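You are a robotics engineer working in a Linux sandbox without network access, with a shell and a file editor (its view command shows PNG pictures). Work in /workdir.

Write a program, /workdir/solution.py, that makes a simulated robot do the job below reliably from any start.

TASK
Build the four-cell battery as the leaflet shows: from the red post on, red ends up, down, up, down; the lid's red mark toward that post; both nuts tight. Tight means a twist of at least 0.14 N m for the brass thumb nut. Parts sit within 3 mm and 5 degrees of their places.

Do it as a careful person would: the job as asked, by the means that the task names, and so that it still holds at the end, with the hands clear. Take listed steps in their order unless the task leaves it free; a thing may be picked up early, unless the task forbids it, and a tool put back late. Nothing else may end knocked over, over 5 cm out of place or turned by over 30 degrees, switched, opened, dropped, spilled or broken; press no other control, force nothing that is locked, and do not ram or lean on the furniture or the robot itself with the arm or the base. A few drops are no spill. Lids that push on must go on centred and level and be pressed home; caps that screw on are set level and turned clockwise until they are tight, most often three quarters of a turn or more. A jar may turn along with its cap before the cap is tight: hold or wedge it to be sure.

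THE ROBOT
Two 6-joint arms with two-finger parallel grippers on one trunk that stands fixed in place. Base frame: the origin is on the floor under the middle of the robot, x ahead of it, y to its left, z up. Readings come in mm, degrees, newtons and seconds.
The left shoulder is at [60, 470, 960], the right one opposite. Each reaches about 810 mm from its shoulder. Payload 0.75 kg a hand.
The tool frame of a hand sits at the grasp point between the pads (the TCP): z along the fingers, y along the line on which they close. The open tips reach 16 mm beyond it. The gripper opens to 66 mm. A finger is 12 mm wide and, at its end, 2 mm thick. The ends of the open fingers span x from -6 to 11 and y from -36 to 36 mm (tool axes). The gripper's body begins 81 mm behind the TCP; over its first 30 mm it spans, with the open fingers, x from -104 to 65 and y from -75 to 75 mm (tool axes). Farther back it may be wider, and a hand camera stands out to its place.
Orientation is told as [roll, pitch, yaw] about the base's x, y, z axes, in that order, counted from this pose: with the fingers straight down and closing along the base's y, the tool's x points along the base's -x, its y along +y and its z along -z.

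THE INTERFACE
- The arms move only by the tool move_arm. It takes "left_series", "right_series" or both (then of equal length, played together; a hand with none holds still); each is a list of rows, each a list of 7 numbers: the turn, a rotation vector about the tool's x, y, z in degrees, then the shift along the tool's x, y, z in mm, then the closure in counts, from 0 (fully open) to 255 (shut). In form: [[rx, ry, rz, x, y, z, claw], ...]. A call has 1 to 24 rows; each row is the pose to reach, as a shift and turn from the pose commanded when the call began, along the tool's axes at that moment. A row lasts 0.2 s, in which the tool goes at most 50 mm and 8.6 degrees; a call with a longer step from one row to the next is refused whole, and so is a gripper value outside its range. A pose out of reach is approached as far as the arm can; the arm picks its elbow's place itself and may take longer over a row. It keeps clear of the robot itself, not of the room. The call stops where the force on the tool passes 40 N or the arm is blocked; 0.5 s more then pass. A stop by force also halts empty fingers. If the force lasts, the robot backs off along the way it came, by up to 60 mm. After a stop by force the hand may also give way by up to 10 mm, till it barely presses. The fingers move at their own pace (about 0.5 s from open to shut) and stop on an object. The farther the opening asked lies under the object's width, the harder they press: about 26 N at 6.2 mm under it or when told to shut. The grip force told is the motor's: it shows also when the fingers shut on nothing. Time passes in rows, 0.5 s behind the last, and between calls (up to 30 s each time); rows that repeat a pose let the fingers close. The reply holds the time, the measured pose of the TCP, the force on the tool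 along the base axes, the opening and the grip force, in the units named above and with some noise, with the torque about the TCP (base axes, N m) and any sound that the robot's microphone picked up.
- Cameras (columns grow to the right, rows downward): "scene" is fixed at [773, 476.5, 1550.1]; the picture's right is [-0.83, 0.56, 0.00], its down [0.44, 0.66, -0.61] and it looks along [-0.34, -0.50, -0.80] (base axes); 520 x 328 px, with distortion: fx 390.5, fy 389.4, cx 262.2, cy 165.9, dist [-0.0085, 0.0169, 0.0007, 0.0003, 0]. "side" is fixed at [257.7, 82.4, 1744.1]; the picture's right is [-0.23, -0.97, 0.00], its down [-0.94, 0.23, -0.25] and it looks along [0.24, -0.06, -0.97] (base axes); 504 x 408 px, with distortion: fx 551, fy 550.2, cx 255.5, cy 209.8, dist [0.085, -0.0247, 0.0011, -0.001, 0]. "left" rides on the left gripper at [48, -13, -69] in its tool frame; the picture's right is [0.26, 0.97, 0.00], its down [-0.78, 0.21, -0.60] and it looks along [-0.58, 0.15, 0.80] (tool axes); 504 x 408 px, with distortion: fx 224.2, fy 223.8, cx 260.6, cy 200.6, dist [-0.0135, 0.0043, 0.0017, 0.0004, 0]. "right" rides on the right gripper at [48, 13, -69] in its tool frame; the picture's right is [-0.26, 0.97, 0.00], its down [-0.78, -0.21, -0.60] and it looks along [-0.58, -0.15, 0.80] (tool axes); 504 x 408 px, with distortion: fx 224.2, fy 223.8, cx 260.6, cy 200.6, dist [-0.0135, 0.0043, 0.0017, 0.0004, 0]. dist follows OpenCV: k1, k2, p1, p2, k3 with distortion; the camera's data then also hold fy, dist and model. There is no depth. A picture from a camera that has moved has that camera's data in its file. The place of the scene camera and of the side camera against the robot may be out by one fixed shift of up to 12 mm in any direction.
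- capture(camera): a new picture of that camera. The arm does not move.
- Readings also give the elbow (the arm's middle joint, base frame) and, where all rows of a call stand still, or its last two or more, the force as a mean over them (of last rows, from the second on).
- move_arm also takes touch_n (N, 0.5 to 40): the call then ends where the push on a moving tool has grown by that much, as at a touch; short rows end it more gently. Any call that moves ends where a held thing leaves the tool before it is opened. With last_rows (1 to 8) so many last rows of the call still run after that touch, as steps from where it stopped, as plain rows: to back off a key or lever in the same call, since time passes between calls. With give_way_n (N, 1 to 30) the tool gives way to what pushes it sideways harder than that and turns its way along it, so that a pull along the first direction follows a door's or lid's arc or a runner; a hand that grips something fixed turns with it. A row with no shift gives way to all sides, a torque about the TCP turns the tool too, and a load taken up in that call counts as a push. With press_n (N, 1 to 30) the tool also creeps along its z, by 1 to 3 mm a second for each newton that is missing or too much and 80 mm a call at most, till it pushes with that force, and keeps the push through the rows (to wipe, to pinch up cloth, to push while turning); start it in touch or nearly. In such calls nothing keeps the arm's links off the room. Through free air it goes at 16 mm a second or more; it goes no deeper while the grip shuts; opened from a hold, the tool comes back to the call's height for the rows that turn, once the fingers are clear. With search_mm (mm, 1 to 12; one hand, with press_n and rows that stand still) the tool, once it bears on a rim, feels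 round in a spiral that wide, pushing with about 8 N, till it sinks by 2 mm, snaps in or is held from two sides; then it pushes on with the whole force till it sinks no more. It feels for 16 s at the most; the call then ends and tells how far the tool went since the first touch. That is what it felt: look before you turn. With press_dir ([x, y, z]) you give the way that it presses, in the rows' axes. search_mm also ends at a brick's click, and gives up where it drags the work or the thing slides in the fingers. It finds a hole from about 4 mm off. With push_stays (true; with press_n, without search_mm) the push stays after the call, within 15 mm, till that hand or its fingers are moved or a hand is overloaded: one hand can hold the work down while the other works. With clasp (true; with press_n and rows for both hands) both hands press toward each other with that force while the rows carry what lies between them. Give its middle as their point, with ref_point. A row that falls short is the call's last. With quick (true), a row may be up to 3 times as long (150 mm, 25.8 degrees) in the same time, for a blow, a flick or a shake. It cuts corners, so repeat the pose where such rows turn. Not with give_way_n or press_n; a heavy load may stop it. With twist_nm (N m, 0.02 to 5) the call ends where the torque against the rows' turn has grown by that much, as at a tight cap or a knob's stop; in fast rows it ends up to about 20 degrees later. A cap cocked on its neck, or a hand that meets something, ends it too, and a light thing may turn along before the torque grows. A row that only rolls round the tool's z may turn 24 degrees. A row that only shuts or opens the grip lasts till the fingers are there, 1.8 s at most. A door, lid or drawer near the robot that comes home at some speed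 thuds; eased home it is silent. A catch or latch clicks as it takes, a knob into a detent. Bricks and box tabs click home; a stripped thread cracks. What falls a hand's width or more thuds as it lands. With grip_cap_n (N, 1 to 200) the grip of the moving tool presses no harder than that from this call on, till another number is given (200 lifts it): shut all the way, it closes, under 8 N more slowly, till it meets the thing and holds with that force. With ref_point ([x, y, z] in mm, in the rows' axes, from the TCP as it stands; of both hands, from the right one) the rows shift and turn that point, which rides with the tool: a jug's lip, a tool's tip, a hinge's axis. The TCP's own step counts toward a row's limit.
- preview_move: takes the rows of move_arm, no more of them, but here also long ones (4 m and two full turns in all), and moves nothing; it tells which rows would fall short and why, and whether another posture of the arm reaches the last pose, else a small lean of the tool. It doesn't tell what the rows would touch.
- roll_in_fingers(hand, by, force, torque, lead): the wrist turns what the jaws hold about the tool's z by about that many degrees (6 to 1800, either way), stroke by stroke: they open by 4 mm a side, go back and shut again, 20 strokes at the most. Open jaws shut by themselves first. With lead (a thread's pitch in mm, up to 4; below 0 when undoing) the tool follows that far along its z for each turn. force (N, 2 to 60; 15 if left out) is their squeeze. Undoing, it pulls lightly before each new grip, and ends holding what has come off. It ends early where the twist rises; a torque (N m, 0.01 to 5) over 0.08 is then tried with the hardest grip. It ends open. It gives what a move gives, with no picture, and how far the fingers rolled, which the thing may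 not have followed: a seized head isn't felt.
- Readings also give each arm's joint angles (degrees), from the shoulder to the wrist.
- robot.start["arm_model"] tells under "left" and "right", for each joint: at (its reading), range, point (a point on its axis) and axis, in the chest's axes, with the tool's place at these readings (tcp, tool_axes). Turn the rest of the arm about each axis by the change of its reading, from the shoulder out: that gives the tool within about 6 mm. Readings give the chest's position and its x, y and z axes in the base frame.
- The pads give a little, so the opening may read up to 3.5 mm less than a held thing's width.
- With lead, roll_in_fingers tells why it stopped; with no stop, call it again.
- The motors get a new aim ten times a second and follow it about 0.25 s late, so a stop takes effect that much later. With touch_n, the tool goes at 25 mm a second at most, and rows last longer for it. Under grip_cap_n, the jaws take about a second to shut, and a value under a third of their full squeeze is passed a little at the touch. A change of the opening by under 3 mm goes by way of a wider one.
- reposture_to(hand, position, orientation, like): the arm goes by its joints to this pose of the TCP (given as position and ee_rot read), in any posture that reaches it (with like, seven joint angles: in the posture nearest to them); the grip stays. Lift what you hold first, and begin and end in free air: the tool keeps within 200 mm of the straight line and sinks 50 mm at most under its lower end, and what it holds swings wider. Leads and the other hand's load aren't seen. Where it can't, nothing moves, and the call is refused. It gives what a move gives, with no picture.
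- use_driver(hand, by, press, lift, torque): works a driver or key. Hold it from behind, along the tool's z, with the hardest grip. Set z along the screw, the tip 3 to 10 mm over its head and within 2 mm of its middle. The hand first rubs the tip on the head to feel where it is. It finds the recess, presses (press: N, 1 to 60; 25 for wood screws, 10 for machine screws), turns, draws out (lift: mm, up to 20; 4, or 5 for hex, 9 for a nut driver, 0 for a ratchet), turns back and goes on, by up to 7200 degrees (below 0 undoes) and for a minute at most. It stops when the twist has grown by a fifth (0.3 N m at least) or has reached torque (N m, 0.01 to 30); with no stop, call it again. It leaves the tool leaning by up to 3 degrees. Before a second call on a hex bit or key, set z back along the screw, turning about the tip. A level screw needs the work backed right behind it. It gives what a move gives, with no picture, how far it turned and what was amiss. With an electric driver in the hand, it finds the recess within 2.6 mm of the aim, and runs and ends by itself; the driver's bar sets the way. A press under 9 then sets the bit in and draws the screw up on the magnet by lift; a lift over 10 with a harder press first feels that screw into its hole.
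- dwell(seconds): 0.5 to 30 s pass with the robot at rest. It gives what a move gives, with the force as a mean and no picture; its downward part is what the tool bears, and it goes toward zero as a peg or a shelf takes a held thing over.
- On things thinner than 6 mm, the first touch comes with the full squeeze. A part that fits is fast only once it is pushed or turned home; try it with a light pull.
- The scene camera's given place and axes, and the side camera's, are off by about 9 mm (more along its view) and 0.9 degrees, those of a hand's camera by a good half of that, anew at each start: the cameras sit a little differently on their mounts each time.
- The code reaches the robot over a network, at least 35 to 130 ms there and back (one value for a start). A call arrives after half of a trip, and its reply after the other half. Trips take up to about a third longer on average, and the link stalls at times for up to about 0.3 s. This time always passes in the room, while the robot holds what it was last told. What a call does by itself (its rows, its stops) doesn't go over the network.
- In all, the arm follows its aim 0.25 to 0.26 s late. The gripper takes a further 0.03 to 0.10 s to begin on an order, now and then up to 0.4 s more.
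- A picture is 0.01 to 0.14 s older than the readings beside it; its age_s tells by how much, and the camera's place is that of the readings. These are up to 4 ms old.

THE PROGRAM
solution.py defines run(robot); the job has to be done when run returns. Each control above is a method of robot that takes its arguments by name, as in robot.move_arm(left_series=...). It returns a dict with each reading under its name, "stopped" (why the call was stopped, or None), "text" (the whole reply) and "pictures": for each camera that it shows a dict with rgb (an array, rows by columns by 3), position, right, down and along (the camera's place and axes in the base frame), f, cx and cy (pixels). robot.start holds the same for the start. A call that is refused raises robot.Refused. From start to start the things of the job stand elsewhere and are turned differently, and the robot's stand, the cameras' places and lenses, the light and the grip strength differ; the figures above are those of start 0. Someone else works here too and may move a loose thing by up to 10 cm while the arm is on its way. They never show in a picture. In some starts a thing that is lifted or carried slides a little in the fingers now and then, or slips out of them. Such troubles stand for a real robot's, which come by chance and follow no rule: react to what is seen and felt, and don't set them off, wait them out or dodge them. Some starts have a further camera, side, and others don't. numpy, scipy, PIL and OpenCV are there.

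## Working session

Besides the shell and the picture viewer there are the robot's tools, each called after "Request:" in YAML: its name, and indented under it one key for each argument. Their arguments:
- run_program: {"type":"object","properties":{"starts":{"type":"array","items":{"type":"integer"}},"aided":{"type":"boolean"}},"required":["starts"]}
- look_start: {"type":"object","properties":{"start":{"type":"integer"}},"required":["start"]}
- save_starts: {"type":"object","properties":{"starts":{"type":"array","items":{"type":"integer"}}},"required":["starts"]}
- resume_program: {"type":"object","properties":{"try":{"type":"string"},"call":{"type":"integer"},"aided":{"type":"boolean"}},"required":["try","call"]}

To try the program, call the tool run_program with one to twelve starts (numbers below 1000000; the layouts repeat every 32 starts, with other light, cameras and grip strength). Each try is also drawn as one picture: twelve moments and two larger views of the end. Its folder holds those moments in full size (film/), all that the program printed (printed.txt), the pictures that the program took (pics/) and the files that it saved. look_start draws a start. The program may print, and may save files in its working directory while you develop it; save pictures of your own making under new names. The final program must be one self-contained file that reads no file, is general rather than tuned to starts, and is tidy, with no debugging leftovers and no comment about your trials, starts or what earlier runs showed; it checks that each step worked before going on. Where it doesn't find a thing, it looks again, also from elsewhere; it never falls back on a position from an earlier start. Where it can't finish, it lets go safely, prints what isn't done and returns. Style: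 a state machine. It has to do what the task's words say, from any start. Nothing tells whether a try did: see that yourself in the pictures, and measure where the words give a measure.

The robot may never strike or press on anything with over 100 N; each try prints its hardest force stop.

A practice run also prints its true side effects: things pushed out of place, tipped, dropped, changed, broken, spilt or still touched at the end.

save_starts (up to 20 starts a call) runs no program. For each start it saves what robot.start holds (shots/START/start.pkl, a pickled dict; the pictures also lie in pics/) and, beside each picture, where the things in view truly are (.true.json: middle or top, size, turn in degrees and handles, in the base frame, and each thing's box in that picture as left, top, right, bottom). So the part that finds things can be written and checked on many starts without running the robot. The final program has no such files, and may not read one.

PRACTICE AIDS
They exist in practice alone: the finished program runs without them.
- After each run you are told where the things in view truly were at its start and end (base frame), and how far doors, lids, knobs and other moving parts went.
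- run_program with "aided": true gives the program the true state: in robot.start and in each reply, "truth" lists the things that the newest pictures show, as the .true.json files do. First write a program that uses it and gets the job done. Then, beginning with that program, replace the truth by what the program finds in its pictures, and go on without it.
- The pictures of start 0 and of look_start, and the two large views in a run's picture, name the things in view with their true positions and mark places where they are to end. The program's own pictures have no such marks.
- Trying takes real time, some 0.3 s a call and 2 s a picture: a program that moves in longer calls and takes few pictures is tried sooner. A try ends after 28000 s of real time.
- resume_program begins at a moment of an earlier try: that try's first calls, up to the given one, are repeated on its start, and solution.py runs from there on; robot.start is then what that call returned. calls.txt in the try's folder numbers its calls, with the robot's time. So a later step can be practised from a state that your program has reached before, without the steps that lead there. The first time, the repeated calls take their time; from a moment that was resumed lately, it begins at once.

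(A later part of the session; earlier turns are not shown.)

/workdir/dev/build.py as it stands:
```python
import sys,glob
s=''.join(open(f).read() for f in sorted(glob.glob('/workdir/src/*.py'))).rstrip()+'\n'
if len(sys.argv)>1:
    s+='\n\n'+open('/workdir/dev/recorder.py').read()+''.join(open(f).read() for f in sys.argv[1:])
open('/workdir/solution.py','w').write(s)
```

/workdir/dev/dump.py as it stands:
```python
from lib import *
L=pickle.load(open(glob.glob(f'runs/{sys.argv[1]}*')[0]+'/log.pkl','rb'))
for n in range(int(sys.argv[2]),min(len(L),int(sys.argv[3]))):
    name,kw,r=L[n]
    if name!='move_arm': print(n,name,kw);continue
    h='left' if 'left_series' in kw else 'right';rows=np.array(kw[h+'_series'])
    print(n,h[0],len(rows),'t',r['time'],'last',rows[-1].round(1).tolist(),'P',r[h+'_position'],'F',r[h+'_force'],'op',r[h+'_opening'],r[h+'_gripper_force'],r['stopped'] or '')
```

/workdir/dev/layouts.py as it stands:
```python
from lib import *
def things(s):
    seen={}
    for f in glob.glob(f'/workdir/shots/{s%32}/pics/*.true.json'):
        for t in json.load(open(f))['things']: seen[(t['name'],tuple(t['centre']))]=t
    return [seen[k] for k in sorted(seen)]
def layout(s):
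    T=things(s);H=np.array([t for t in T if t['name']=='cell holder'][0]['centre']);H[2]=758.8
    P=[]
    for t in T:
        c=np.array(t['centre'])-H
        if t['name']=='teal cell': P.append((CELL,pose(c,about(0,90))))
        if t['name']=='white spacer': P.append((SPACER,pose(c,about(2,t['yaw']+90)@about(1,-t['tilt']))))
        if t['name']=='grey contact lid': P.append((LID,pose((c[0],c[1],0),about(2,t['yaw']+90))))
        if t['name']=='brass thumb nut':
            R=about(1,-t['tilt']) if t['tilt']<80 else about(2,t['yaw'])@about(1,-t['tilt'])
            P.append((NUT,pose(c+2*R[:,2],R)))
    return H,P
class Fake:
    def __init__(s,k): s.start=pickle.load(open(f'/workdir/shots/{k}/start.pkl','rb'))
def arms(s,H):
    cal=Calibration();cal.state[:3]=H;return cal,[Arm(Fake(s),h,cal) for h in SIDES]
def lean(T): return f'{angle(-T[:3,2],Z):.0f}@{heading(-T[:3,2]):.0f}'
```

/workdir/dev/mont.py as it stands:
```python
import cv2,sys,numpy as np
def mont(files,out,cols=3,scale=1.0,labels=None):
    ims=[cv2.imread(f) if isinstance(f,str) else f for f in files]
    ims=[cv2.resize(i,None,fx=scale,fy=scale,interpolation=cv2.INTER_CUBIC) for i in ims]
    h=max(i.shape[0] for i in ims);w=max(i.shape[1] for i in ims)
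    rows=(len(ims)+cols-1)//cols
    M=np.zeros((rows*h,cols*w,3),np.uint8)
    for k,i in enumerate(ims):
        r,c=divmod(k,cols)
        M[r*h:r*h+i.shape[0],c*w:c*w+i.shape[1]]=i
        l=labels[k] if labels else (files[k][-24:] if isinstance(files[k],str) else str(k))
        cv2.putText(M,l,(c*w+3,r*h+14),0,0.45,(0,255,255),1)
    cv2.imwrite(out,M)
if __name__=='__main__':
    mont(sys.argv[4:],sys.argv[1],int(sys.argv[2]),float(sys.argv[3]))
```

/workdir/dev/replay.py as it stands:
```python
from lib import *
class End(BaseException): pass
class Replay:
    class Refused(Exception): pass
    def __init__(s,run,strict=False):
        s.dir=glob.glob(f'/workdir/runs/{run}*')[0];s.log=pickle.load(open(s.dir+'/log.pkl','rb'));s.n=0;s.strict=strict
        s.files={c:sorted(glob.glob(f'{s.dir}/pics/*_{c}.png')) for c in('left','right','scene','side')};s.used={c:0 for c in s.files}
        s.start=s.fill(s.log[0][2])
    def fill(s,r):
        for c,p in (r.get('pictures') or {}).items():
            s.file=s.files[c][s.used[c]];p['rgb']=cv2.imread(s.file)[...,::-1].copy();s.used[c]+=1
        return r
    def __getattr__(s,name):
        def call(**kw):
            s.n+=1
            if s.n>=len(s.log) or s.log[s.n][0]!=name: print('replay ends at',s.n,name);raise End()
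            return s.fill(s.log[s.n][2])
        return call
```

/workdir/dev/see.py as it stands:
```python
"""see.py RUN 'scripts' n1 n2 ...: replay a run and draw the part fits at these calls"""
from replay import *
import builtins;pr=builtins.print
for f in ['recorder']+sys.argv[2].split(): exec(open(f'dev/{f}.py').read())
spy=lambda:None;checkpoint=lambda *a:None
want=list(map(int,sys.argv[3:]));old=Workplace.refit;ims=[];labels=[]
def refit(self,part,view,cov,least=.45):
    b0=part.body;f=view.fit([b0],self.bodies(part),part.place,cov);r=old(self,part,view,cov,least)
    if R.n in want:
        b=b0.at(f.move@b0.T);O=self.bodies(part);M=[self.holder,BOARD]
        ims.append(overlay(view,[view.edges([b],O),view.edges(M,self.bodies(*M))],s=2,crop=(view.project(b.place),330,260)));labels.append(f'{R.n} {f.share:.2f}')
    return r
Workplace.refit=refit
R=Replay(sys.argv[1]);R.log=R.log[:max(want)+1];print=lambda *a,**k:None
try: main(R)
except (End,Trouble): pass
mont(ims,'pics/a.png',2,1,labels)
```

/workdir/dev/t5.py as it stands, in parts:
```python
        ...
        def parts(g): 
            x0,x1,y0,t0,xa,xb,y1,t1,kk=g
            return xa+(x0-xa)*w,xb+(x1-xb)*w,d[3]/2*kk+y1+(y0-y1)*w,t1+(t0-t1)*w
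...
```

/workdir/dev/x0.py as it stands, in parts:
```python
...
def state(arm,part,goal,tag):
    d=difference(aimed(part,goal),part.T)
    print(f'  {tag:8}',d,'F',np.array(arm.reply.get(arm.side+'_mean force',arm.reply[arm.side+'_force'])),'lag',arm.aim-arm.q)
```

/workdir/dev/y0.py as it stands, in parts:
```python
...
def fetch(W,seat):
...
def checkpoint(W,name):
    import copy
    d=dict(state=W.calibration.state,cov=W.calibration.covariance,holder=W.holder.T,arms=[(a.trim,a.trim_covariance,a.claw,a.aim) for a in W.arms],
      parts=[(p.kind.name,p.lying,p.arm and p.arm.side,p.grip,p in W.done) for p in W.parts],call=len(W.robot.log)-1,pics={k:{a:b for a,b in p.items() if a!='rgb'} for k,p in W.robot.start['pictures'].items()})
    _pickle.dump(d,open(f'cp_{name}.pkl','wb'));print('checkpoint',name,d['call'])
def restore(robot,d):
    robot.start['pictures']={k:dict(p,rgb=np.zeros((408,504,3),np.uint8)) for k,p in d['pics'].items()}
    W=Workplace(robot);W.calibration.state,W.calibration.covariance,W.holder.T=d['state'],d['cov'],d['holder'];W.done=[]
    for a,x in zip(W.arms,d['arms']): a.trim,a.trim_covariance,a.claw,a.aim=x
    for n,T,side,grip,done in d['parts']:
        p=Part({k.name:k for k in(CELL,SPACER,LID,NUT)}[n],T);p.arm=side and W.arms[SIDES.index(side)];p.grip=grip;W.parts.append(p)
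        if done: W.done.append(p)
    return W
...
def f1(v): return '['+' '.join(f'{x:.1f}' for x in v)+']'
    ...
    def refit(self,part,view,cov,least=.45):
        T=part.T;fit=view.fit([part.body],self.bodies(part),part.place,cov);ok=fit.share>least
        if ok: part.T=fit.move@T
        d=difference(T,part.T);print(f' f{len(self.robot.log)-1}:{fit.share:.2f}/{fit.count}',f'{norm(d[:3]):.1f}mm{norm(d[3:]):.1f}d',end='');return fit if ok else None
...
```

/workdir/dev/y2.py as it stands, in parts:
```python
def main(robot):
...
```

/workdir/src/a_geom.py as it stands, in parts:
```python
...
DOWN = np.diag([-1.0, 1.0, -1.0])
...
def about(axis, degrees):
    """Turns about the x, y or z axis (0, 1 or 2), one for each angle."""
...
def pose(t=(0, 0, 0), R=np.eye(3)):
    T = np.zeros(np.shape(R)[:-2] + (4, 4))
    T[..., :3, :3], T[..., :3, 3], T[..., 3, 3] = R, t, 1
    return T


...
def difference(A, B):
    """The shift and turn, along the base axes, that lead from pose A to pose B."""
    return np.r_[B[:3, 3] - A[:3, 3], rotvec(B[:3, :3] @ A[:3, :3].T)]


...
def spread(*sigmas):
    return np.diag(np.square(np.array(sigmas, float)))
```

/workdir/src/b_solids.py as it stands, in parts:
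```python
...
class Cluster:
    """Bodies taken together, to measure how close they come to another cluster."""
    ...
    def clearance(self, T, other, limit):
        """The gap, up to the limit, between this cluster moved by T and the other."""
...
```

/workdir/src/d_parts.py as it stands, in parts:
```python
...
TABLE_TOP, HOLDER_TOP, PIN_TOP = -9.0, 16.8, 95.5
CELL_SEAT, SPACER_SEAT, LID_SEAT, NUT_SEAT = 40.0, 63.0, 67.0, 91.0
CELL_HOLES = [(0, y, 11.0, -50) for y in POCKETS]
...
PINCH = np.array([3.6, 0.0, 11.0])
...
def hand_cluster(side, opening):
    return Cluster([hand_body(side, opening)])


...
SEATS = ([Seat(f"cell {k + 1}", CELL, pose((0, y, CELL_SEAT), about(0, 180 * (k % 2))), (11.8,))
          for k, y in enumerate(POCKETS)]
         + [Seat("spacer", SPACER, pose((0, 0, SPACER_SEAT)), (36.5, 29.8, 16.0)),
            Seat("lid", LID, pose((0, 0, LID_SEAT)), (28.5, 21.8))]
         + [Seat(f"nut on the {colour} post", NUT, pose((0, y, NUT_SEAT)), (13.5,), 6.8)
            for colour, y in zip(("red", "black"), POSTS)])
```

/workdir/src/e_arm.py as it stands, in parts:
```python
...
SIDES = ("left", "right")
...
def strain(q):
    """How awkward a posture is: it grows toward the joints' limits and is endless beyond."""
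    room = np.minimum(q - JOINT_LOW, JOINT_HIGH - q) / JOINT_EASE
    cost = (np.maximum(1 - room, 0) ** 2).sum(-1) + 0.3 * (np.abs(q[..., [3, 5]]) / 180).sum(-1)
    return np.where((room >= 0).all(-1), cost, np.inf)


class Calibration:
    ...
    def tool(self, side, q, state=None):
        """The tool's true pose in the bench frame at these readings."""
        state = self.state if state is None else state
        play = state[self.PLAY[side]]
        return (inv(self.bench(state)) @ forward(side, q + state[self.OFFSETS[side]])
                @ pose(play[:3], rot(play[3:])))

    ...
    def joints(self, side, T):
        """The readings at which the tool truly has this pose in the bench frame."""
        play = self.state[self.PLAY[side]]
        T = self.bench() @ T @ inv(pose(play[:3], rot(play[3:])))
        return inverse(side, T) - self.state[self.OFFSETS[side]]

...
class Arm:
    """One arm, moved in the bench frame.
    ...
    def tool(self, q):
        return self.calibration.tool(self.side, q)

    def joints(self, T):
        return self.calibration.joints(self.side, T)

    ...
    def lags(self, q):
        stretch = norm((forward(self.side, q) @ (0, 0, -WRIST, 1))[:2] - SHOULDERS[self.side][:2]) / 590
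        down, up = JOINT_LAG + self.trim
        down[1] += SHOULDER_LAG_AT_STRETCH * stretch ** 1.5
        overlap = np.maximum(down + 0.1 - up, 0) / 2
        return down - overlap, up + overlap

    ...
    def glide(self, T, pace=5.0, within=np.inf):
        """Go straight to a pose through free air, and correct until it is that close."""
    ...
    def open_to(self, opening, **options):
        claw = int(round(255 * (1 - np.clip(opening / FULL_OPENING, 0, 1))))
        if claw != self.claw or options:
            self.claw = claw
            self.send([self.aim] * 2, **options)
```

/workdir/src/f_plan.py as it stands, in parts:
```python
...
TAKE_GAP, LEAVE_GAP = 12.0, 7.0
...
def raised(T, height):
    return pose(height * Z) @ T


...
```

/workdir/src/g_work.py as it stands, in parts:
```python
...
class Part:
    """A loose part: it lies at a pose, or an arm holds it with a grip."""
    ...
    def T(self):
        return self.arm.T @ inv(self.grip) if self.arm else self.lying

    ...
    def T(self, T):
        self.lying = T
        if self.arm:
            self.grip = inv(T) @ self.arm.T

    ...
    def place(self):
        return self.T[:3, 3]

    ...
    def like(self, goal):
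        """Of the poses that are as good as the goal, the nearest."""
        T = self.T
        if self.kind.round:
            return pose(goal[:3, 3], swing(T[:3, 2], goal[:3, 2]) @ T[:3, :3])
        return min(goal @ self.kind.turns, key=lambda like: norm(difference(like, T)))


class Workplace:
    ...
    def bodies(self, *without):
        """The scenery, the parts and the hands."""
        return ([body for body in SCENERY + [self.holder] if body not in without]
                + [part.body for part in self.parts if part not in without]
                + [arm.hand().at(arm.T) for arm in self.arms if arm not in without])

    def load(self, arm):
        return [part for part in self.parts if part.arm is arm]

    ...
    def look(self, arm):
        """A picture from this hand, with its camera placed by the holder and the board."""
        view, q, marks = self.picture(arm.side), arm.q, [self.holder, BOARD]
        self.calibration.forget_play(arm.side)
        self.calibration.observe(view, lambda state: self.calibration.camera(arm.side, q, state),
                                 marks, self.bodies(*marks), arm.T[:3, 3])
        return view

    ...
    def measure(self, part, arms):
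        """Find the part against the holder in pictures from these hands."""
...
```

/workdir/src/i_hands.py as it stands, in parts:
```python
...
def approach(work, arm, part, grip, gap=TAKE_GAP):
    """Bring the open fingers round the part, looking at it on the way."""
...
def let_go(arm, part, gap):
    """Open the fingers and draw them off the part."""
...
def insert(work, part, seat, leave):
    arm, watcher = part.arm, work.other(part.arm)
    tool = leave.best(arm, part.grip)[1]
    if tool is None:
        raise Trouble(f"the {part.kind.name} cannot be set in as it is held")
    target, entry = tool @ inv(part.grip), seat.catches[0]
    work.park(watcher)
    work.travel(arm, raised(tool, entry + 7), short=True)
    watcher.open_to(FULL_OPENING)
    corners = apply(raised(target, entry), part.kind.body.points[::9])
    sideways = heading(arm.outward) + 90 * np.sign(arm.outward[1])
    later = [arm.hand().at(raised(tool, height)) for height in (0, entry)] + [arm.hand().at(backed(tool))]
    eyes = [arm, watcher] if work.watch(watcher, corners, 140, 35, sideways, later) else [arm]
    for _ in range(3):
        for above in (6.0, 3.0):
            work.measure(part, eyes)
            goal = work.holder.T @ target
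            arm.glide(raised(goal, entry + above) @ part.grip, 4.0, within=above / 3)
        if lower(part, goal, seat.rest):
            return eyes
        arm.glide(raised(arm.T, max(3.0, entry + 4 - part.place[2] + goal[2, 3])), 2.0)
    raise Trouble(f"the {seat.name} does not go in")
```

```bash
cd /workdir; python3 dev/dump.py 019_start6 163 180 | cut -c1-220; python3 - <<'E'
import sys;sys.path.insert(0,'dev')
from lib import *
L=pickle.load(open('runs/019_start6/log.pkl','rb'))
for n in range(164,len(L)):
    if L[n][0]=='move_arm': print(n,L[n][2]['right_joint angles'],L[n][2]['right_ee_rot'])
E
python3 dev/see.py 019_start6 'y0 y1' 167 168 170 171
```

```text
163 r 10 t 371.6 last [2.7, -15.7, -33.3, -83.2, 68.7, -9.9, 255.0] P [498.6, 24.1, 917.1] F [2.3, 2.1, 0.2] op 20.1 20.9 
164 l 2 t 372.7 last [0.0, -0.0, -0.0, 0.0, 0.0, 0.0, 0.0] P [328.2, 301.3, 1011.5] F [1.5, -2.0, 0.9] op 66.0 0.0 
165 l 24 t 379.4 last [-83.0, -4.4, 121.1, -202.6, -127.2, 127.0, 0.0] P [445.2, 92.3, 889.1] F [0.6, -0.7, 2.2] op 66.0 0.1 
166 l 9 t 381.8 last [-8.4, -2.8, 12.4, -51.0, 18.2, 30.0, 0.0] P [445.1, 58.1, 830.0] F [-1.2, 2.4, 1.5] op 66.0 0.1 
167 capture {'camera': 'right'}
168 capture {'camera': 'left'}
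169 r 24 t 387.6 last [0.6, -0.4, -0.2, 44.1, -35.5, 57.4, 255.0] P [530.4, 23.6, 843.5] F [-3.5, -3.4, -1.0] op 20.1 20.7 
170 capture {'camera': 'right'}
171 capture {'camera': 'left'}
172 r 5 t 389.8 last [-0.3, -1.6, 0.3, 5.4, -0.1, 1.5, 255.0] P [531.4, 21.1, 836.3] F [2.5, 2.8, -2.4] op 20.1 21.0 
173 r 5 t 391.4 last [0.0, -0.1, -0.0, -1.9, -0.0, -2.0, 255.0] P [531.4, 20.7, 836.5] F [10.1, 7.3, -3.1] op 20.1 21.0 
174 r 5 t 393.1 last [-0.5, 0.3, -0.1, -0.2, 1.7, -1.4, 255.0] P [529.7, 19.9, 840.9] F [0.9, 0.6, -1.2] op 20.1 21.1 
175 r 4 t 394.6 last [0.7, -0.7, -0.2, -3.9, -2.7, -1.3, 255.0] P [532.4, 22.0, 848.5] F [-1.0, 0.6, -1.1] op 20.1 21.4 
176 r 5 t 396.2 last [-0.2, 0.4, 0.3, 4.2, 1.0, 2.7, 255.0] P [531.1, 19.9, 837.5] F [0.2, 0.5, -2.1] op 20.1 21.0 
164 [40.8, 49.2, 0.0, 48.4, 31.7, 56.2, -53.1] [1.9, -39.3, 81.4]
165 [40.8, 49.1, 0.0, 48.4, 31.8, 56.2, -53.1] [1.9, -39.4, 81.4]
166 [40.8, 49.1, 0.0, 48.4, 31.8, 56.2, -53.1] [1.9, -39.4, 81.4]
169 [38.8, 61.0, 0.0, 39.6, 33.6, 54.2, -57.0] [1.7, -39.5, 81.2]
172 [38.2, 60.3, 0.0, 43.3, 37.2, 51.3, -60.9] [1.8, -41.3, 81.2]
173 [38.1, 60.2, 0.0, 43.5, 37.6, 51.2, -61.0] [2.1, -41.5, 80.7]
174 [38.2, 59.5, 0.0, 43.9, 37.2, 51.7, -60.9] [2.0, -41.2, 81.2]
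175 [38.2, 59.5, 0.0, 42.7, 37.0, 52.1, -60.5] [1.4, -41.8, 81.6]
176 [38.2, 60.1, 0.0, 43.4, 37.0, 51.6, -60.3] [2.3, -41.1, 80.5]
replay ends at 172 move_arm
```

View /workdir/pics/a.png

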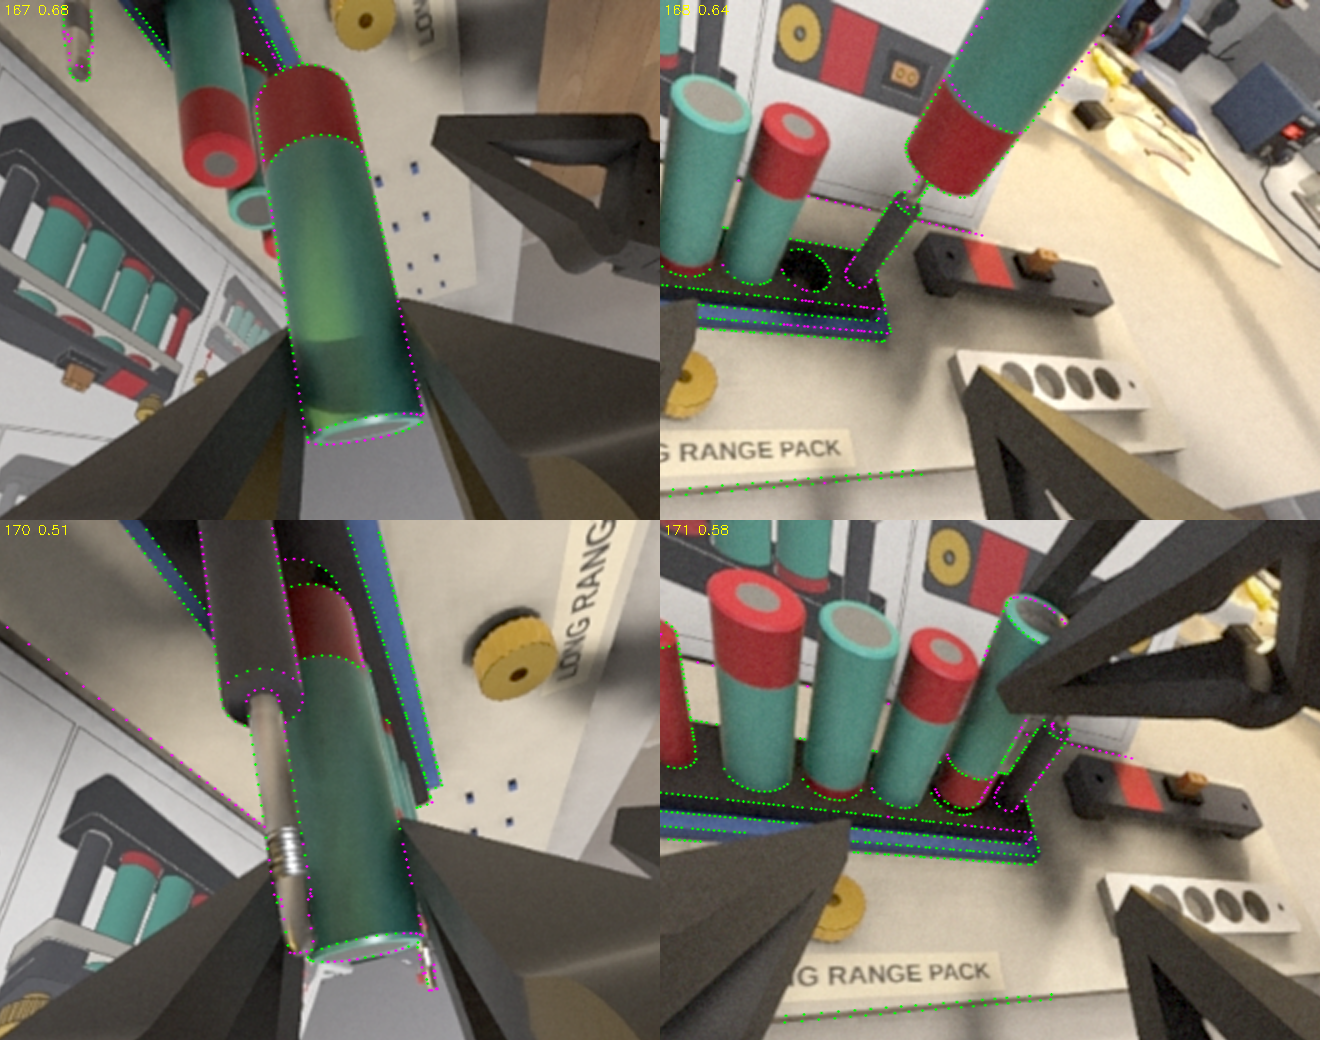

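```bash
cd /workdir; cat > dev/t23.py <<'E'
from replay import *
import builtins;pr=builtins.print
for f in ['recorder','y0','y1']: exec(open(f'dev/{f}.py').read())
spy=lambda:None;checkpoint=lambda *a:None
f0=Arm.follow
def follow(self,path,free=True,push=0.):
    q0=self.q;l=self.lags(q0);a0=self.aim
    f0(self,path,free,push)
    if R.n>=int(sys.argv[2]):
        pr(R.n,self.side,'want',path[-1]-q0,'\n    miss',path[-1]-self.q,'cart',difference(self.T,self.tool(path[-1])),'\n    down',l[0],'up',l[1],'lead',self.aim-self.q)
Arm.follow=follow
R=Replay(sys.argv[1]);print=lambda *a,**k:None
try: main(R)
except (End,Trouble): pass
E
python3 dev/t23.py 019_start6 162
```

```text
163 right want [  6.04   1.44  -8.63   5.02 -10.18 -27.35] 
    miss [ 0.02 -0.28  0.35  0.03 -0.26  0.18] cart [-0.18 -0.13  1.13  0.11  0.01 -0.26] 
    down [ 0.05 -1.06 -0.22 -0.28 -0.15  0.04] up [ 0.15  0.44  0.18 -0.18  0.42  0.18] lead [ 0.17 -0.61  0.13 -0.15 -0.42  0.22]
166 left want [-25.67  45.78  -1.72 123.17 -39.49  21.45] 
    miss [-0.36  0.05 -0.14 -0.21  0.13 -0.15] cart [-1.97 -2.44  0.42 -0.28 -0.   -0.07] 
    down [-0.15 -0.72 -0.16 -0.02  0.09 -0.23] up [ 0.1   0.32  0.28  0.1   0.19 -0.13] lead [-0.26 -0.29 -0.31 -0.11  0.22 -0.38]
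169 right want [-2.1  11.76 -8.39  2.06 -2.35 -4.41] 
    miss [-0.1  -0.29  0.61  0.2  -0.52 -0.6 ] cart [ 0.98 -0.95  0.26  0.13 -0.39  0.03] 
    down [ 0.05 -1.2  -0.14 -0.24 -0.22  0.15] up [ 0.15  0.32  0.25 -0.14  0.37  0.26] lead [-0.05 -0.78  0.47  0.05 -0.75 -0.44]
172 right want [-0.65 -1.31  3.9   3.6  -2.82 -3.91] 
    miss [-0.06 -0.71  0.52  0.14 -0.04 -0.02] cart [ 0.09 -0.48  5.2   0.24 -0.11 -0.1 ] 
    down [ 0.02 -1.33 -0.11 -0.28 -0.36  0.01] up [ 0.12  0.28  0.27 -0.18  0.27  0.14] lead [-0.04 -1.23  0.79 -0.04 -0.39 -0.01]
173 right want [-0.06 -0.71  0.52  0.14 -0.04 -0.02] 
    miss [ 0.   -0.49  0.01 -0.24  0.28  0.03] cart [ 0.09 -0.05  5.01  0.01 -0.3   0.21] 
    down [ 0.01 -1.74 -0.02 -0.26 -0.29  0.06] up [ 0.11  0.14  0.35 -0.16  0.32  0.18] lead [ 0.01 -1.29  0.36 -0.4  -0.01  0.08]
174 right want [ 0.   -0.49  0.01 -0.24  0.28  0.03] 
    miss [-0.04  0.16 -0.28  0.16 -0.33 -0.06] cart [ 1.82  0.73  0.61  0.31 -0.28 -0.23] 
    down [ 0.01 -1.98 -0.04 -0.31 -0.2   0.04] up [ 0.11  0.03  0.34 -0.21  0.4   0.17] lead [-0.02 -0.82  0.06 -0.16  0.06  0.11]
175 right want [-0.04  0.16 -0.28  0.16 -0.33 -0.06] 
    miss [-0.01  0.14  0.99  0.29 -0.76 -0.4 ] cart [-0.89 -1.4  -7.   -0.22  0.26 -0.24] 
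    down [ 0.01 -1.94 -0.1  -0.26 -0.19  0.05] up [ 0.11  0.06  0.25 -0.16  0.04  0.16] lead [-0.01 -0.8   0.89  0.13 -0.95 -0.35]
176 right want [-0.01  0.14  0.99  0.29 -0.76 -0.4 ] 
    miss [-0.01 -0.4   0.2   0.3  -0.19 -0.61] cart [ 0.41  0.72  4.01  0.37 -0.52  0.27] 
    down [ 0.   -1.92  0.17 -0.24 -0.31  0.02] up [ 0.1   0.35  0.37 -0.14 -0.05  0.14] lead [-0.   -1.18  0.57  0.16 -0.5  -0.59]
```

```bash
cd /workdir; python3 - <<'E'
import re
p='src/d_parts.py';s=open(p).read()
s=s.replace("40.0, 63.0, 67.0, 91.0","40.0, 64.0, 68.2, 92.2").replace("(36.5, 29.8, 16.0)","(35.5, 28.8, 15.0)").replace("(28.5, 21.8)","(27.3, 20.6)").replace("(13.5,), 6.8)","(12.3,), 5.6)")
open(p,'w').write(s)
p='src/i_hands.py';s=open(p).read()
s=s.replace("""        for above in (6.0, 3.0):
            work.measure(part, eyes)
            goal = work.holder.T @ target
            arm.glide(raised(goal, entry + above) @ part.grip, 4.0, within=above / 3)
""","""        for above in (8.0, 4.5):
            work.measure(part, eyes)
            goal = work.holder.T @ target
            arm.glide(raised(goal, entry + above) @ part.grip, 4.0, within=2.0)
""").replace("raised(tool, entry + 7), short","raised(tool, entry + 12), short")
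open(p,'w').write(s)
E
cat > dev/n1.py <<'E'
def tr(W,arm,tag=''):
    r=W.robot.capture(camera='scene');T=[t for t in r['truth'] if 'nut' in t['name'] or 'holder' in t['name']]
    print(tag,'TRUTH',[(t['name'][:4],t['centre'],t['yaw'],t['tilt']) for t in T])
def main(robot):
    spy();W=restore(robot,CP)
    seat=SEATS[6]
    part,leave=fetch(W,seat);arm=part.arm
    eyes=insert(W,part,seat,leave);checkpoint(W,'nutheld');tr(W,arm)
    W.measure(part,eyes)
    let_go(arm,part,LEAVE_GAP);W.measure(part,eyes);tr(W,arm)
    print(f1(difference(part.like(W.holder.T@seat.T),part.T)))
    checkpoint(W,'nutset')
E
cat > dev/cp.py <<'E'
import sys,base64,glob
f=glob.glob(f'/workdir/runs/{sys.argv[1]}*/cp_{sys.argv[2]}.pkl')[0]
import pickle;print('call',pickle.load(open(f,'rb'))['call'])
open('/workdir/dev/_cp.py','w').write(f"import base64\nCP=_pickle.loads(base64.b64decode({base64.b64encode(open(f,'rb').read())!r}))\n")
E
python3 dev/cp.py 019_start9 lid; python3 dev/build.py dev/y0.py dev/_cp.py dev/n1.py
```

```text
call 297
```

Request:
resume_program:
  try: "019_start9"
  call: 297
  aided: true

```text
start 9: the program ran to its end; ended at 663 s after 29 calls; force stops 0; side effects: none; picture: runs/020_start9/film.png
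truly, at the start (base frame, mm): teal cell middle [490.0, 200.0, 769.0], turned 0.0 degrees; teal cell middle [490.0, 95.0, 769.0], turned 0.0 degrees; teal cell middle [550.0, 200.0, 769.0], turned 0.0 degrees; teal cell middle [550.0, 95.0, 769.0], turned 0.0 degrees; white spacer middle [490.0, -225.0, 763.0], turned -90.0 degrees; grey contact lid middle [560.0, -225.0, 774.0], turned -90.0 degrees; brass thumb nut middle [476.0, -54.0, 766.0], turned 31.0 degrees; brass thumb nut middle [429.0, 9.0, 757.0], turned 110.0 degrees; roll stick middle [545.0, 352.0, 816.0], turned to -0.0 degrees (shut -25.0, open 25.0); cell holder middle [535.0, -40.0, 807.0], turned -90.0 degrees; cream pack board middle [525.0, -40.0, 758.0], turned -90.0 degrees; transmitter power button middle [545.0, 400.0, 792.0], slid to -0.0 (shut 0.0, open 2.0); radio transmitter middle [568.0, 400.0, 771.0], turned -90.0 degrees; throttle stick middle [533.0, 448.0, 813.0], turned to -25.0 degrees (shut -25.0, open 25.0); cell leaflet middle [705.0, -10.0, 883.0], turned -90.0 degrees; arming switch middle [600.0, 468.0, 806.0], turned to -25.0 degrees (shut -25.0, open 25.0)
truly, at the end (base frame, mm): teal cell middle [534.0, -78.0, 799.0], turned 172.0 degrees; teal cell middle [534.0, -29.0, 799.0], turned -90.0 degrees; teal cell middle [535.0, -53.0, 799.0], turned -97.0 degrees; teal cell middle [535.0, -4.0, 799.0], turned -30.0 degrees; white spacer middle [534.0, -41.0, 823.0], turned 90.0 degrees; grey contact lid middle [534.0, -41.0, 842.0], turned -90.0 degrees; brass thumb nut middle [534.0, 20.0, 854.0], turned 32.0 degrees; brass thumb nut middle [429.0, 9.0, 757.0], turned 110.0 degrees; cell holder middle [534.0, -41.0, 807.0], turned -90.0 degrees; cream pack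 board middle [525.0, -40.0, 758.0], turned -90.0 degrees; cell leaflet middle [705.0, -10.0, 883.0], turned -90.0 degrees; roll stick middle [545.0, 352.0, 816.0], turned to -0.0 degrees (shut -25.0, open 25.0); motor bell middle [836.0, -230.0, 925.0], turned to 0.0 degrees (shut 0.0, open 360.0); red propeller nut middle [836.0, -230.0, 947.0], turned -90.0 degrees; transmitter power button middle [545.0, 400.0, 792.0], slid to -0.0 (shut 0.0, open 2.0); radio transmitter middle [568.0, 400.0, 771.0], turned -90.0 degrees
truly, parts that move: roll stick turns from -25 (shut) to 25 (open) degrees: -0 at the start, -0 to -0 on the way, -0 at the end; transmitter power button slides from 0 (shut) to 2 (open) mm: -0 at the start, -0 to -0 on the way, -0 at the end; throttle stick turns from -25 (shut) to 25 (open) degrees: -25 at the start, -25 to -25 on the way, -25 at the end; arming switch turns from -25 (shut) to 25 (open) degrees: -25 at the start, -25 to -25 on the way, -25 at the end; top parts cabinet drawer slides from 0 (shut) to 315 (open) mm: 0 at the start, 0 to 0 on the way, 0 at the end; motor bell turns from 0 (shut) to 360 (open) degrees: 0 at the start, 0 to 0 on the way, 0 at the end; pliers handle turns from 0 (shut) to 35 (open) degrees: 0 at the start, 0 to 0 on the way, 0 at the end
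calls 29 cpu 12
```

```bash
cd /workdir; cut -c1-600 runs/020_start9/out.txt; tail -2 runs/020_start9/calls.txt; ls runs/020_start9/pics; python3 -c "
import pickle;L=pickle.load(open('runs/020_start9/log.pkl','rb'));print([t for t in L[-1][2]['truth'] if 'nut' in t['name']])"; python3 dev/mont.py pics/a.png 2 1.3 $(ls runs/020_start9/pics/*_left.png | tail -2) $(ls runs/020_start9/pics/*_right.png | tail -2)
```

```text
== nut on the red post left 35@128 call 1
 f3:0.57/36 0.9mm0.1d f5:0.58/38 0.2mm0.0d f9:0.71/49 1.8mm0.5d f13:0.67/46 0.6mm0.4d f14:0.53/24 0.3mm0.1d f16:0.69/49 0.4mm0.6d f17:0.64/21 1.0mm0.3d
  LOWER [-0.6 -0.0 14.0 0.2 0.0 -0.2] 36@134 left  7.0 [0.7 -0.0 7.0]
checkpoint nutheld 19
 TRUTH [('bras', [535.0, 19.0, 856.0], 39.0, 1), ('bras', [429.0, 9.0, 757.0], 110.0, 0), ('cell', [534.0, -41.0, 807.0], -90.0, 0), ('red ', [836.0, -230.0, 947.0], -90.0, 0)]
 f21:0.56/40 0.4mm0.2d f22:0.79/26 0.2mm0.2d f27:0.48/29 2.2mm1.3d f28:0.59/33 0.9mm0.7d TRUTH [('bras', [534.0, 20.0, 854.0], 32.0, 0), ('bras', [429.0, 9.0, 757.0], 110.0, 0), ('cell', [534.0, -41.0, 807.0], -90.0, 0), ('red ', [836.0, -230.0, 947.0], -90.0, 0)]
[0.0 0.2 4.7 0.4 1.0 -0.0]
checkpoint nutset 29
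325 663.1 s capture
326 663.4 s capture
345_left.json
345_left.png
347_left.json
347_left.png
351_left.json
351_left.png
355_left.json
355_left.png
356_right.json
356_right.png
358_left.json
358_left.png
359_right.json
359_right.png
362_scene.json
362_scene.png
363_left.json
363_left.png
364_right.json
364_right.png
369_left.json
369_left.png
370_right.json
370_right.png
371_scene.json
371_scene.png
[{'name': 'brass thumb nut', 'centre': [534.0, 20.0, 854.0], 'size': [22.0, 21.0, 14.0], 'yaw': 32.0, 'tilt': 0, 'foot_top_z': [847.0, 861.0]}, {'name': 'brass thumb nut', 'centre': [429.0, 9.0, 757.0], 'size': [22.0, 21.0, 14.0], 'yaw': 110.0, 'tilt': 0, 'foot_top_z': [750.0, 764.0]}, {'name': 'red propeller nut', 'centre': [836.0, -230.0, 947.0], 'size': [13.0, 11.0, 18.0], 'yaw': -90.0, 'tilt': 0, 'foot_top_z': [938.0, 956.0]}]
```

View /workdir/pics/a.png

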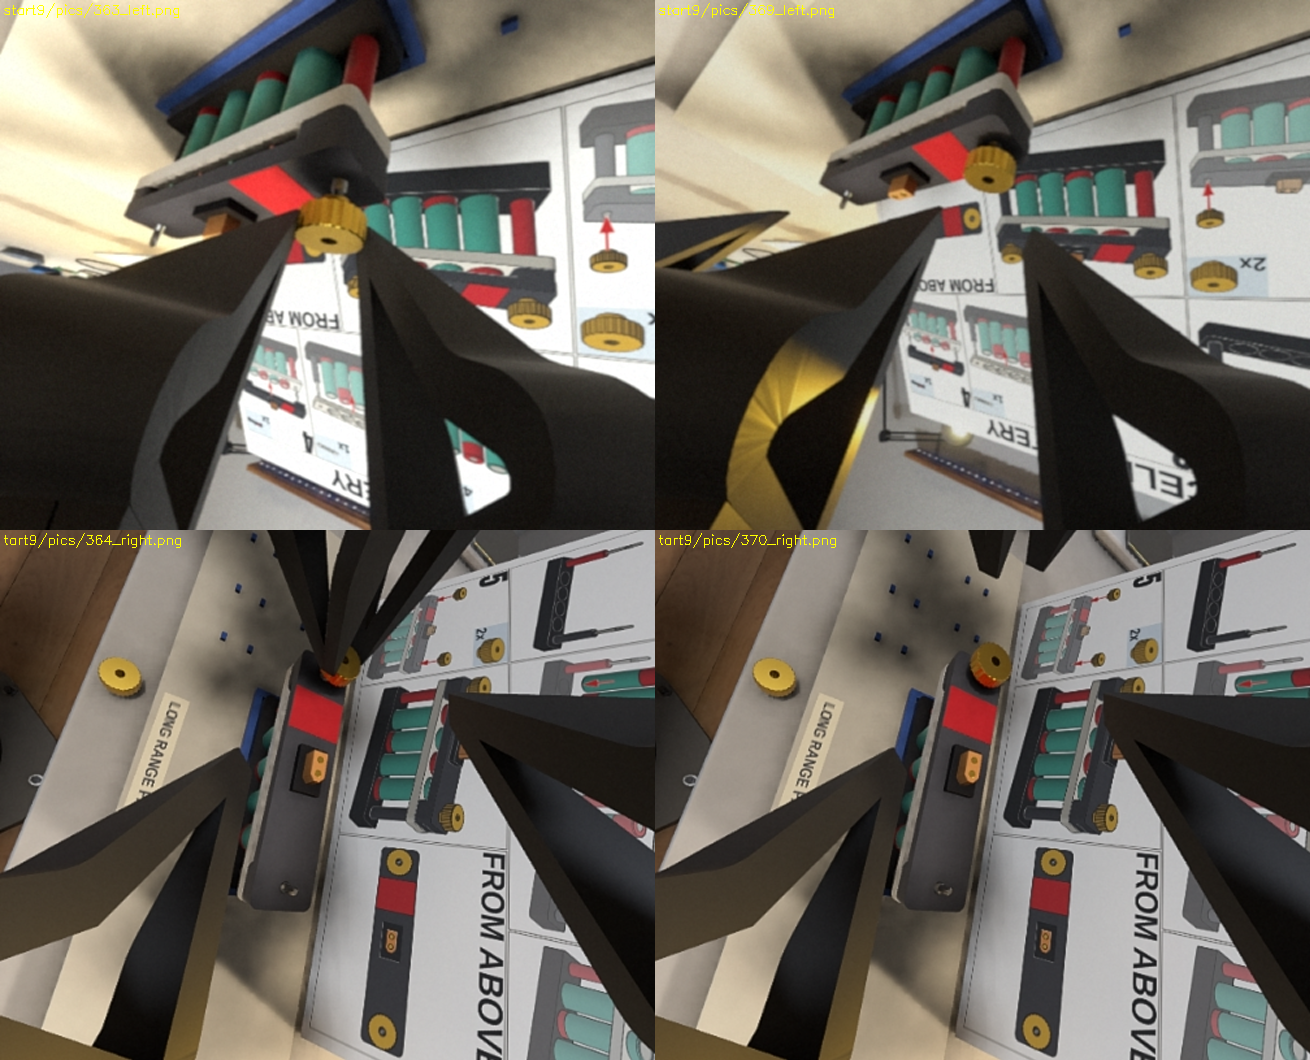

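```bash
cd /workdir; cat > dev/n0.py <<'E'
def tr(W,tag=''):
    r=W.robot.capture(camera='scene');T=[t for t in r['truth'] if 'brass' in t['name'] and t['centre'][2]>800 or 'holder' in t['name']]
    print(tag,'T',[(t['centre'],t['yaw'],t['tilt']) for t in T])
def strokes(W,part,arms):
    res=[];O=Cluster(W.bodies(part,*W.arms));az=np.arange(0,360,5.);T=pose(part.place)
    for arm in arms:
      for lean_ in range(0,61,5):
        for side in (90,-90):
            grip=pose((0,0,1.5),about(0,-lean_)@about(2,side)@DOWN)@pose(-PINCH-1.0*Z)
            tools=T@pose(R=about(2,az))@grip;q=arm.joints(tools);st=strain(q)
            ok=st<1.3
            for k in np.flatnonzero(ok): ok[k]=hand_cluster(arm.side,32.).clearance(tools[k],O,6)>3
            ok&=np.abs(q-np.roll(q,1,0)).max(1)<25
            best=(0,0)
            for k in range(72):
                n=0
                while n<72 and ok[(k+n)%72]: n+=1
                best=max(best,(n,k))
            if best[0]>2: res.append((5*(best[0]-1),arm.side,lean_,side,az[best[1]],grip,np.mean([st[(best[1]+i)%72] for i in range(best[0])])))
    return sorted(res,key=lambda r:-r[0])
E
cat > dev/t24.py <<'E'
from layouts import *
exec(open('dev/n0.py').read())
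for s in map(int,sys.argv[1:]):
    H,P=layout(s);W=Workplace(Fake(s));W.calibration.state[:3]=H;W.parts=[Part(x.kind,x.T) for x in SEATS]
    for p in W.parts[6:]:
        print(s,H,p.place[1],[(r[0],r[1][0],r[2],r[3],round(r[6],1)) for r in strokes(W,p,W.arms)[:6]])
E
python3 dev/t24.py 9 0 25 31 6 26 1 | sed 's/np.float64//g'
```

```text
9 [535.  -40.  758.8] 61.0 [(115, 'l', 40, -90, (0.2)), (115, 'l', 45, -90, (0.3)), (105, 'l', 35, -90, (0.2)), (100, 'r', 50, -90, (0.5)), (95, 'l', 30, -90, (0.2)), (90, 'r', 45, -90, (0.2))]
9 [535.  -40.  758.8] -61.0 [(155, 'r', 15, -90, (0.2)), (155, 'r', 20, -90, (0.2)), (155, 'r', 25, -90, (0.2)), (155, 'r', 30, -90, (0.2)), (155, 'r', 35, -90, (0.2)), (155, 'r', 40, -90, (0.3))]
0 [585.   10.  758.8] 61.0 [(115, 'l', 45, -90, (0.3)), (105, 'l', 35, -90, (0.3)), (105, 'l', 40, -90, (0.2)), (90, 'l', 30, -90, (0.2)), (75, 'l', 25, -90, (0.3)), (50, 'l', 40, 90, (0.5))]
0 [585.   10.  758.8] -61.0 [(105, 'r', 45, -90, (0.3)), (95, 'r', 40, -90, (0.2)), (85, 'r', 35, -90, (0.2)), (75, 'r', 30, -90, (0.3)), (50, 'l', 55, -90, (0.6)), (45, 'r', 25, -90, (0.6))]
25 [585.  -40.  758.8] 61.0 [(90, 'l', 50, -90, (0.4)), (85, 'l', 45, -90, (0.3)), (80, 'l', 40, -90, (0.3)), (65, 'r', 50, -90, (0.4)), (60, 'l', 35, -90, (0.3)), (55, 'r', 45, -90, (0.4))]
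25 [585.  -40.  758.8] -61.0 [(130, 'r', 45, -90, (0.4)), (120, 'r', 35, -90, (0.2)), (120, 'r', 40, -90, (0.2)), (110, 'r', 30, -90, (0.2)), (100, 'r', 25, -90, (0.2)), (80, 'r', 20, -90, (0.3))]
31 [ 535.  -140.   758.8] 61.0 [(145, 'r', 35, -90, (0.2)), (145, 'r', 40, -90, (0.3)), (140, 'r', 25, -90, (0.2)), (140, 'r', 30, -90, (0.2)), (130, 'r', 20, -90, (0.2)), (120, 'r', 15, -90, (0.2))]
31 [ 535.  -140.   758.8] -61.0 [(335, 'r', 10, 90, (0.3)), (330, 'r', 0, 90, (0.2)), (330, 'r', 0, -90, (0.2)), (330, 'r', 5, 90, (0.2)), (330, 'r', 5, -90, (0.2)), (330, 'r', 10, -90, (0.2))]
6 [535.   60.  758.8] 61.0 [(195, 'l', 5, -90, (0.4)), (180, 'l', 10, -90, (0.2)), (175, 'l', 15, -90, (0.2)), (175, 'l', 20, -90, (0.2)), (175, 'l', 25, -90, (0.2)), (170, 'l', 30, -90, (0.2))]
6 [535.   60.  758.8] -61.0 [(105, 'l', 45, -90, (0.3)), (105, 'r', 45, -90, (0.3)), (100, 'l', 40, -90, (0.2)), (100, 'r', 40, -90, (0.2)), (90, 'l', 35, -90, (0.2)), (90, 'r', 35, -90, (0.2))]
26 [ 435.  -140.   758.8] 61.0 [(335, 'r', 5, 90, (0.2)), (335, 'r', 10, 90, (0.2)), (330, 'r', 0, 90, (0.2)), (330, 'r', 0, -90, (0.2)), (330, 'r', 5, -90, (0.2)), (330, 'r', 10, -90, (0.2))]
26 [ 435.  -140.   758.8] -61.0 [(345, 'r', 25, 90, (0.2)), (340, 'r', 15, 90, (0.2)), (340, 'r', 20, 90, (0.2)), (335, 'r', 10, 90, (0.2)), (330, 'r', 0, 90, (0.2)), (330, 'r', 0, -90, (0.2))]
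1 [485.  -90.  758.8] 61.0 [(150, 'r', 35, -90, (0.2)), (150, 'r', 40, -90, (0.3)), (145, 'r', 30, -90, (0.2)), (140, 'r', 25, -90, (0.2)), (135, 'r', 20, -90, (0.2)), (125, 'r', 15, -90, (0.2))]
1 [485.  -90.  758.8] -61.0 [(335, 'r', 5, 90, (0.2)), (335, 'r', 10, 90, (0.2)), (335, 'r', 15, 90, (0.3)), (330, 'r', 0, 90, (0.2)), (330, 'r', 0, -90, (0.2)), (330, 'r', 5, -90, (0.2))]
```

```bash
cd /workdir; cat > dev/n2.py <<'E'
def main(robot):
    spy();W=restore(robot,CP);part=W.parts[-2] if W.parts[-2].place[2]>50 else W.parts[-1]
    n,side,l,sd,a0,grip,_=strokes(W,part,W.arms)[0];arm=W.arms[SIDES.index(side)];print(n,side,l,sd,a0)
    part.T=pose(part.place,about(2,a0+n))
    approach(W,arm,part,grip,10);tr(W)
    c=part.place.copy()
    def tools(a): return pose(c)@pose(R=about(2,a))@grip
    for k in range(14):
        arm.open_to(0);T0=arm.T;op=arm.opening;print('\nS',k,'op',op,W.readings[side+'_gripper_force'],'at',f1(difference(tools(a0+n),T0)),end=' ')
        stop=None
        try:
            path=arm.joints(tools(np.linspace(a0+n,a0,int(n/7)+2)[1:]))
            s0=arm.send;arm.send=lambda aims,**o:s0(aims,twist_nm=0.15)
            arm.follow(path,free=False)
        except Trouble as e: stop=str(e)
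        del arm.send
        print('end',f1(difference(tools(a0),arm.T)),'F',W.readings[side+'_force'],W.readings[side+'_wrist_torque'],stop,end=' ');tr(W)
        if stop: checkpoint(W,'stop');break
        arm.open_to(32)
        r=W.refit(part,W.look(arm),spread(.5,.5,1,.5,.5,.5));c[:]=part.place;print(' nut',f1(c),end='')
        arm.follow(arm.joints(tools(np.linspace(a0,a0+n,int(n/7)+2)[1:])));arm.glide(tools(a0+n),within=1.5)
E
python3 dev/cp.py 020_start9 nutset; python3 dev/build.py dev/y0.py dev/_cp.py dev/n0.py dev/n2.py
```

```text
call 29
```

Request:
resume_program:
  try: "020_start9"
  call: 326
  aided: true

```text
start 9: the program ran to its end; ended at 665 s after 1 calls; force stops 0; side effects: none; picture: runs/021_start9/film.png
truly, at the start (base frame, mm): teal cell middle [490.0, 200.0, 769.0], turned 0.0 degrees; teal cell middle [490.0, 95.0, 769.0], turned 0.0 degrees; teal cell middle [550.0, 200.0, 769.0], turned 0.0 degrees; teal cell middle [550.0, 95.0, 769.0], turned 0.0 degrees; white spacer middle [490.0, -225.0, 763.0], turned -90.0 degrees; grey contact lid middle [560.0, -225.0, 774.0], turned -90.0 degrees; brass thumb nut middle [476.0, -54.0, 766.0], turned 31.0 degrees; brass thumb nut middle [429.0, 9.0, 757.0], turned 110.0 degrees; roll stick middle [545.0, 352.0, 816.0], turned to -0.0 degrees (shut -25.0, open 25.0); cell holder middle [535.0, -40.0, 807.0], turned -90.0 degrees; cream pack board middle [525.0, -40.0, 758.0], turned -90.0 degrees; transmitter power button middle [545.0, 400.0, 792.0], slid to -0.0 (shut 0.0, open 2.0); radio transmitter middle [568.0, 400.0, 771.0], turned -90.0 degrees; throttle stick middle [533.0, 448.0, 813.0], turned to -25.0 degrees (shut -25.0, open 25.0);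 cell leaflet middle [705.0, -10.0, 883.0], turned -90.0 degrees; arming switch middle [600.0, 468.0, 806.0], turned to -25.0 degrees (shut -25.0, open 25.0)
truly, at the end (base frame, mm): teal cell middle [534.0, -78.0, 799.0], turned 172.0 degrees; teal cell middle [534.0, -29.0, 799.0], turned -90.0 degrees; teal cell middle [535.0, -53.0, 799.0], turned -97.0 degrees; teal cell middle [535.0, -4.0, 799.0], turned -30.0 degrees; white spacer middle [534.0, -41.0, 823.0], turned 90.0 degrees; grey contact lid middle [534.0, -41.0, 842.0], turned -90.0 degrees; brass thumb nut middle [534.0, 20.0, 854.0], turned 32.0 degrees; brass thumb nut middle [429.0, 9.0, 757.0], turned 110.0 degrees; cell holder middle [534.0, -41.0, 807.0], turned -90.0 degrees; cream pack board middle [525.0, -40.0, 758.0], turned -90.0 degrees; cell leaflet middle [705.0, -10.0, 883.0], turned -90.0 degrees; roll stick middle [545.0, 352.0, 816.0], turned to -0.0 degrees (shut -25.0, open 25.0); motor bell middle [836.0, -230.0, 925.0], turned to 0.0 degrees (shut 0.0, open 360.0); red propeller nut middle [836.0, -230.0, 947.0], turned -90.0 degrees; transmitter power button middle [545.0, 400.0, 792.0], slid to -0.0 (shut 0.0, open 2.0); radio transmitter middle [568.0, 400.0, 771.0], turned -90.0 degrees
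truly, parts that move: roll stick turns from -25 (shut) to 25 (open) degrees: -0 at the start, -0 to -0 on the way, -0 at the end; transmitter power button slides from 0 (shut) to 2 (open) mm: -0 at the start, -0 to -0 on the way, -0 at the end; throttle stick turns from -25 (shut) to 25 (open) degrees: -25 at the start, -25 to -25 on the way, -25 at the end; arming switch turns from -25 (shut) to 25 (open) degrees: -25 at the start, -25 to -25 on the way, -25 at the end; motor bell turns from 0 (shut) to 360 (open) degrees: 0 at the start, 0 to 0 on the way, 0 at the end; top parts cabinet drawer slides from 0 (shut) to 315 (open) mm: 0 at the start, 0 to 0 on the way, 0 at the end; pliers handle turns from 0 (shut) to 35 (open) degrees: 0 at the start, 0 to 0 on the way, 0 at the end
, np.clip(arm.joints(T), JOINT_LOW, JOINT_HIGH))
  File "solution.py", line 1023, in way
    raise Trouble(f"the {self.arm.side} arm has no free way")
<run_path>.Trouble: the left arm has no free way

calls 1 cpu 1
```

```bash
cd /workdir; cut -c1-420 runs/021_start9/out.txt | head -40
```

```text
120 left 40 -90 345.0
Traceback (most recent call last):
  File "solution.py", line 1336, in run
    try: main(R)
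         ~~~~^^^
  File "solution.py", line 1425, in main
    approach(W,arm,part,grip,10);tr(W)
    ~~~~~~~~^^^^^^^^^^^^^^^^^^^^
  File "solution.py", line 1210, in approach
    work.travel(arm, backed(part.T @ grip))
    ~~~~~~~~~~~^^^^^^^^^^^^^^^^^^^^^^^^^^^^
  File "solution.py", line 1116, in travel
    way = self.router(arm).way(arm.q, np.clip(arm.joints(T), JOINT_LOW, JOINT_HIGH))
  File "solution.py", line 1023, in way
    raise Trouble(f"the {self.arm.side} arm has no free way")
<run_path>.Trouble: the left arm has no free way
```

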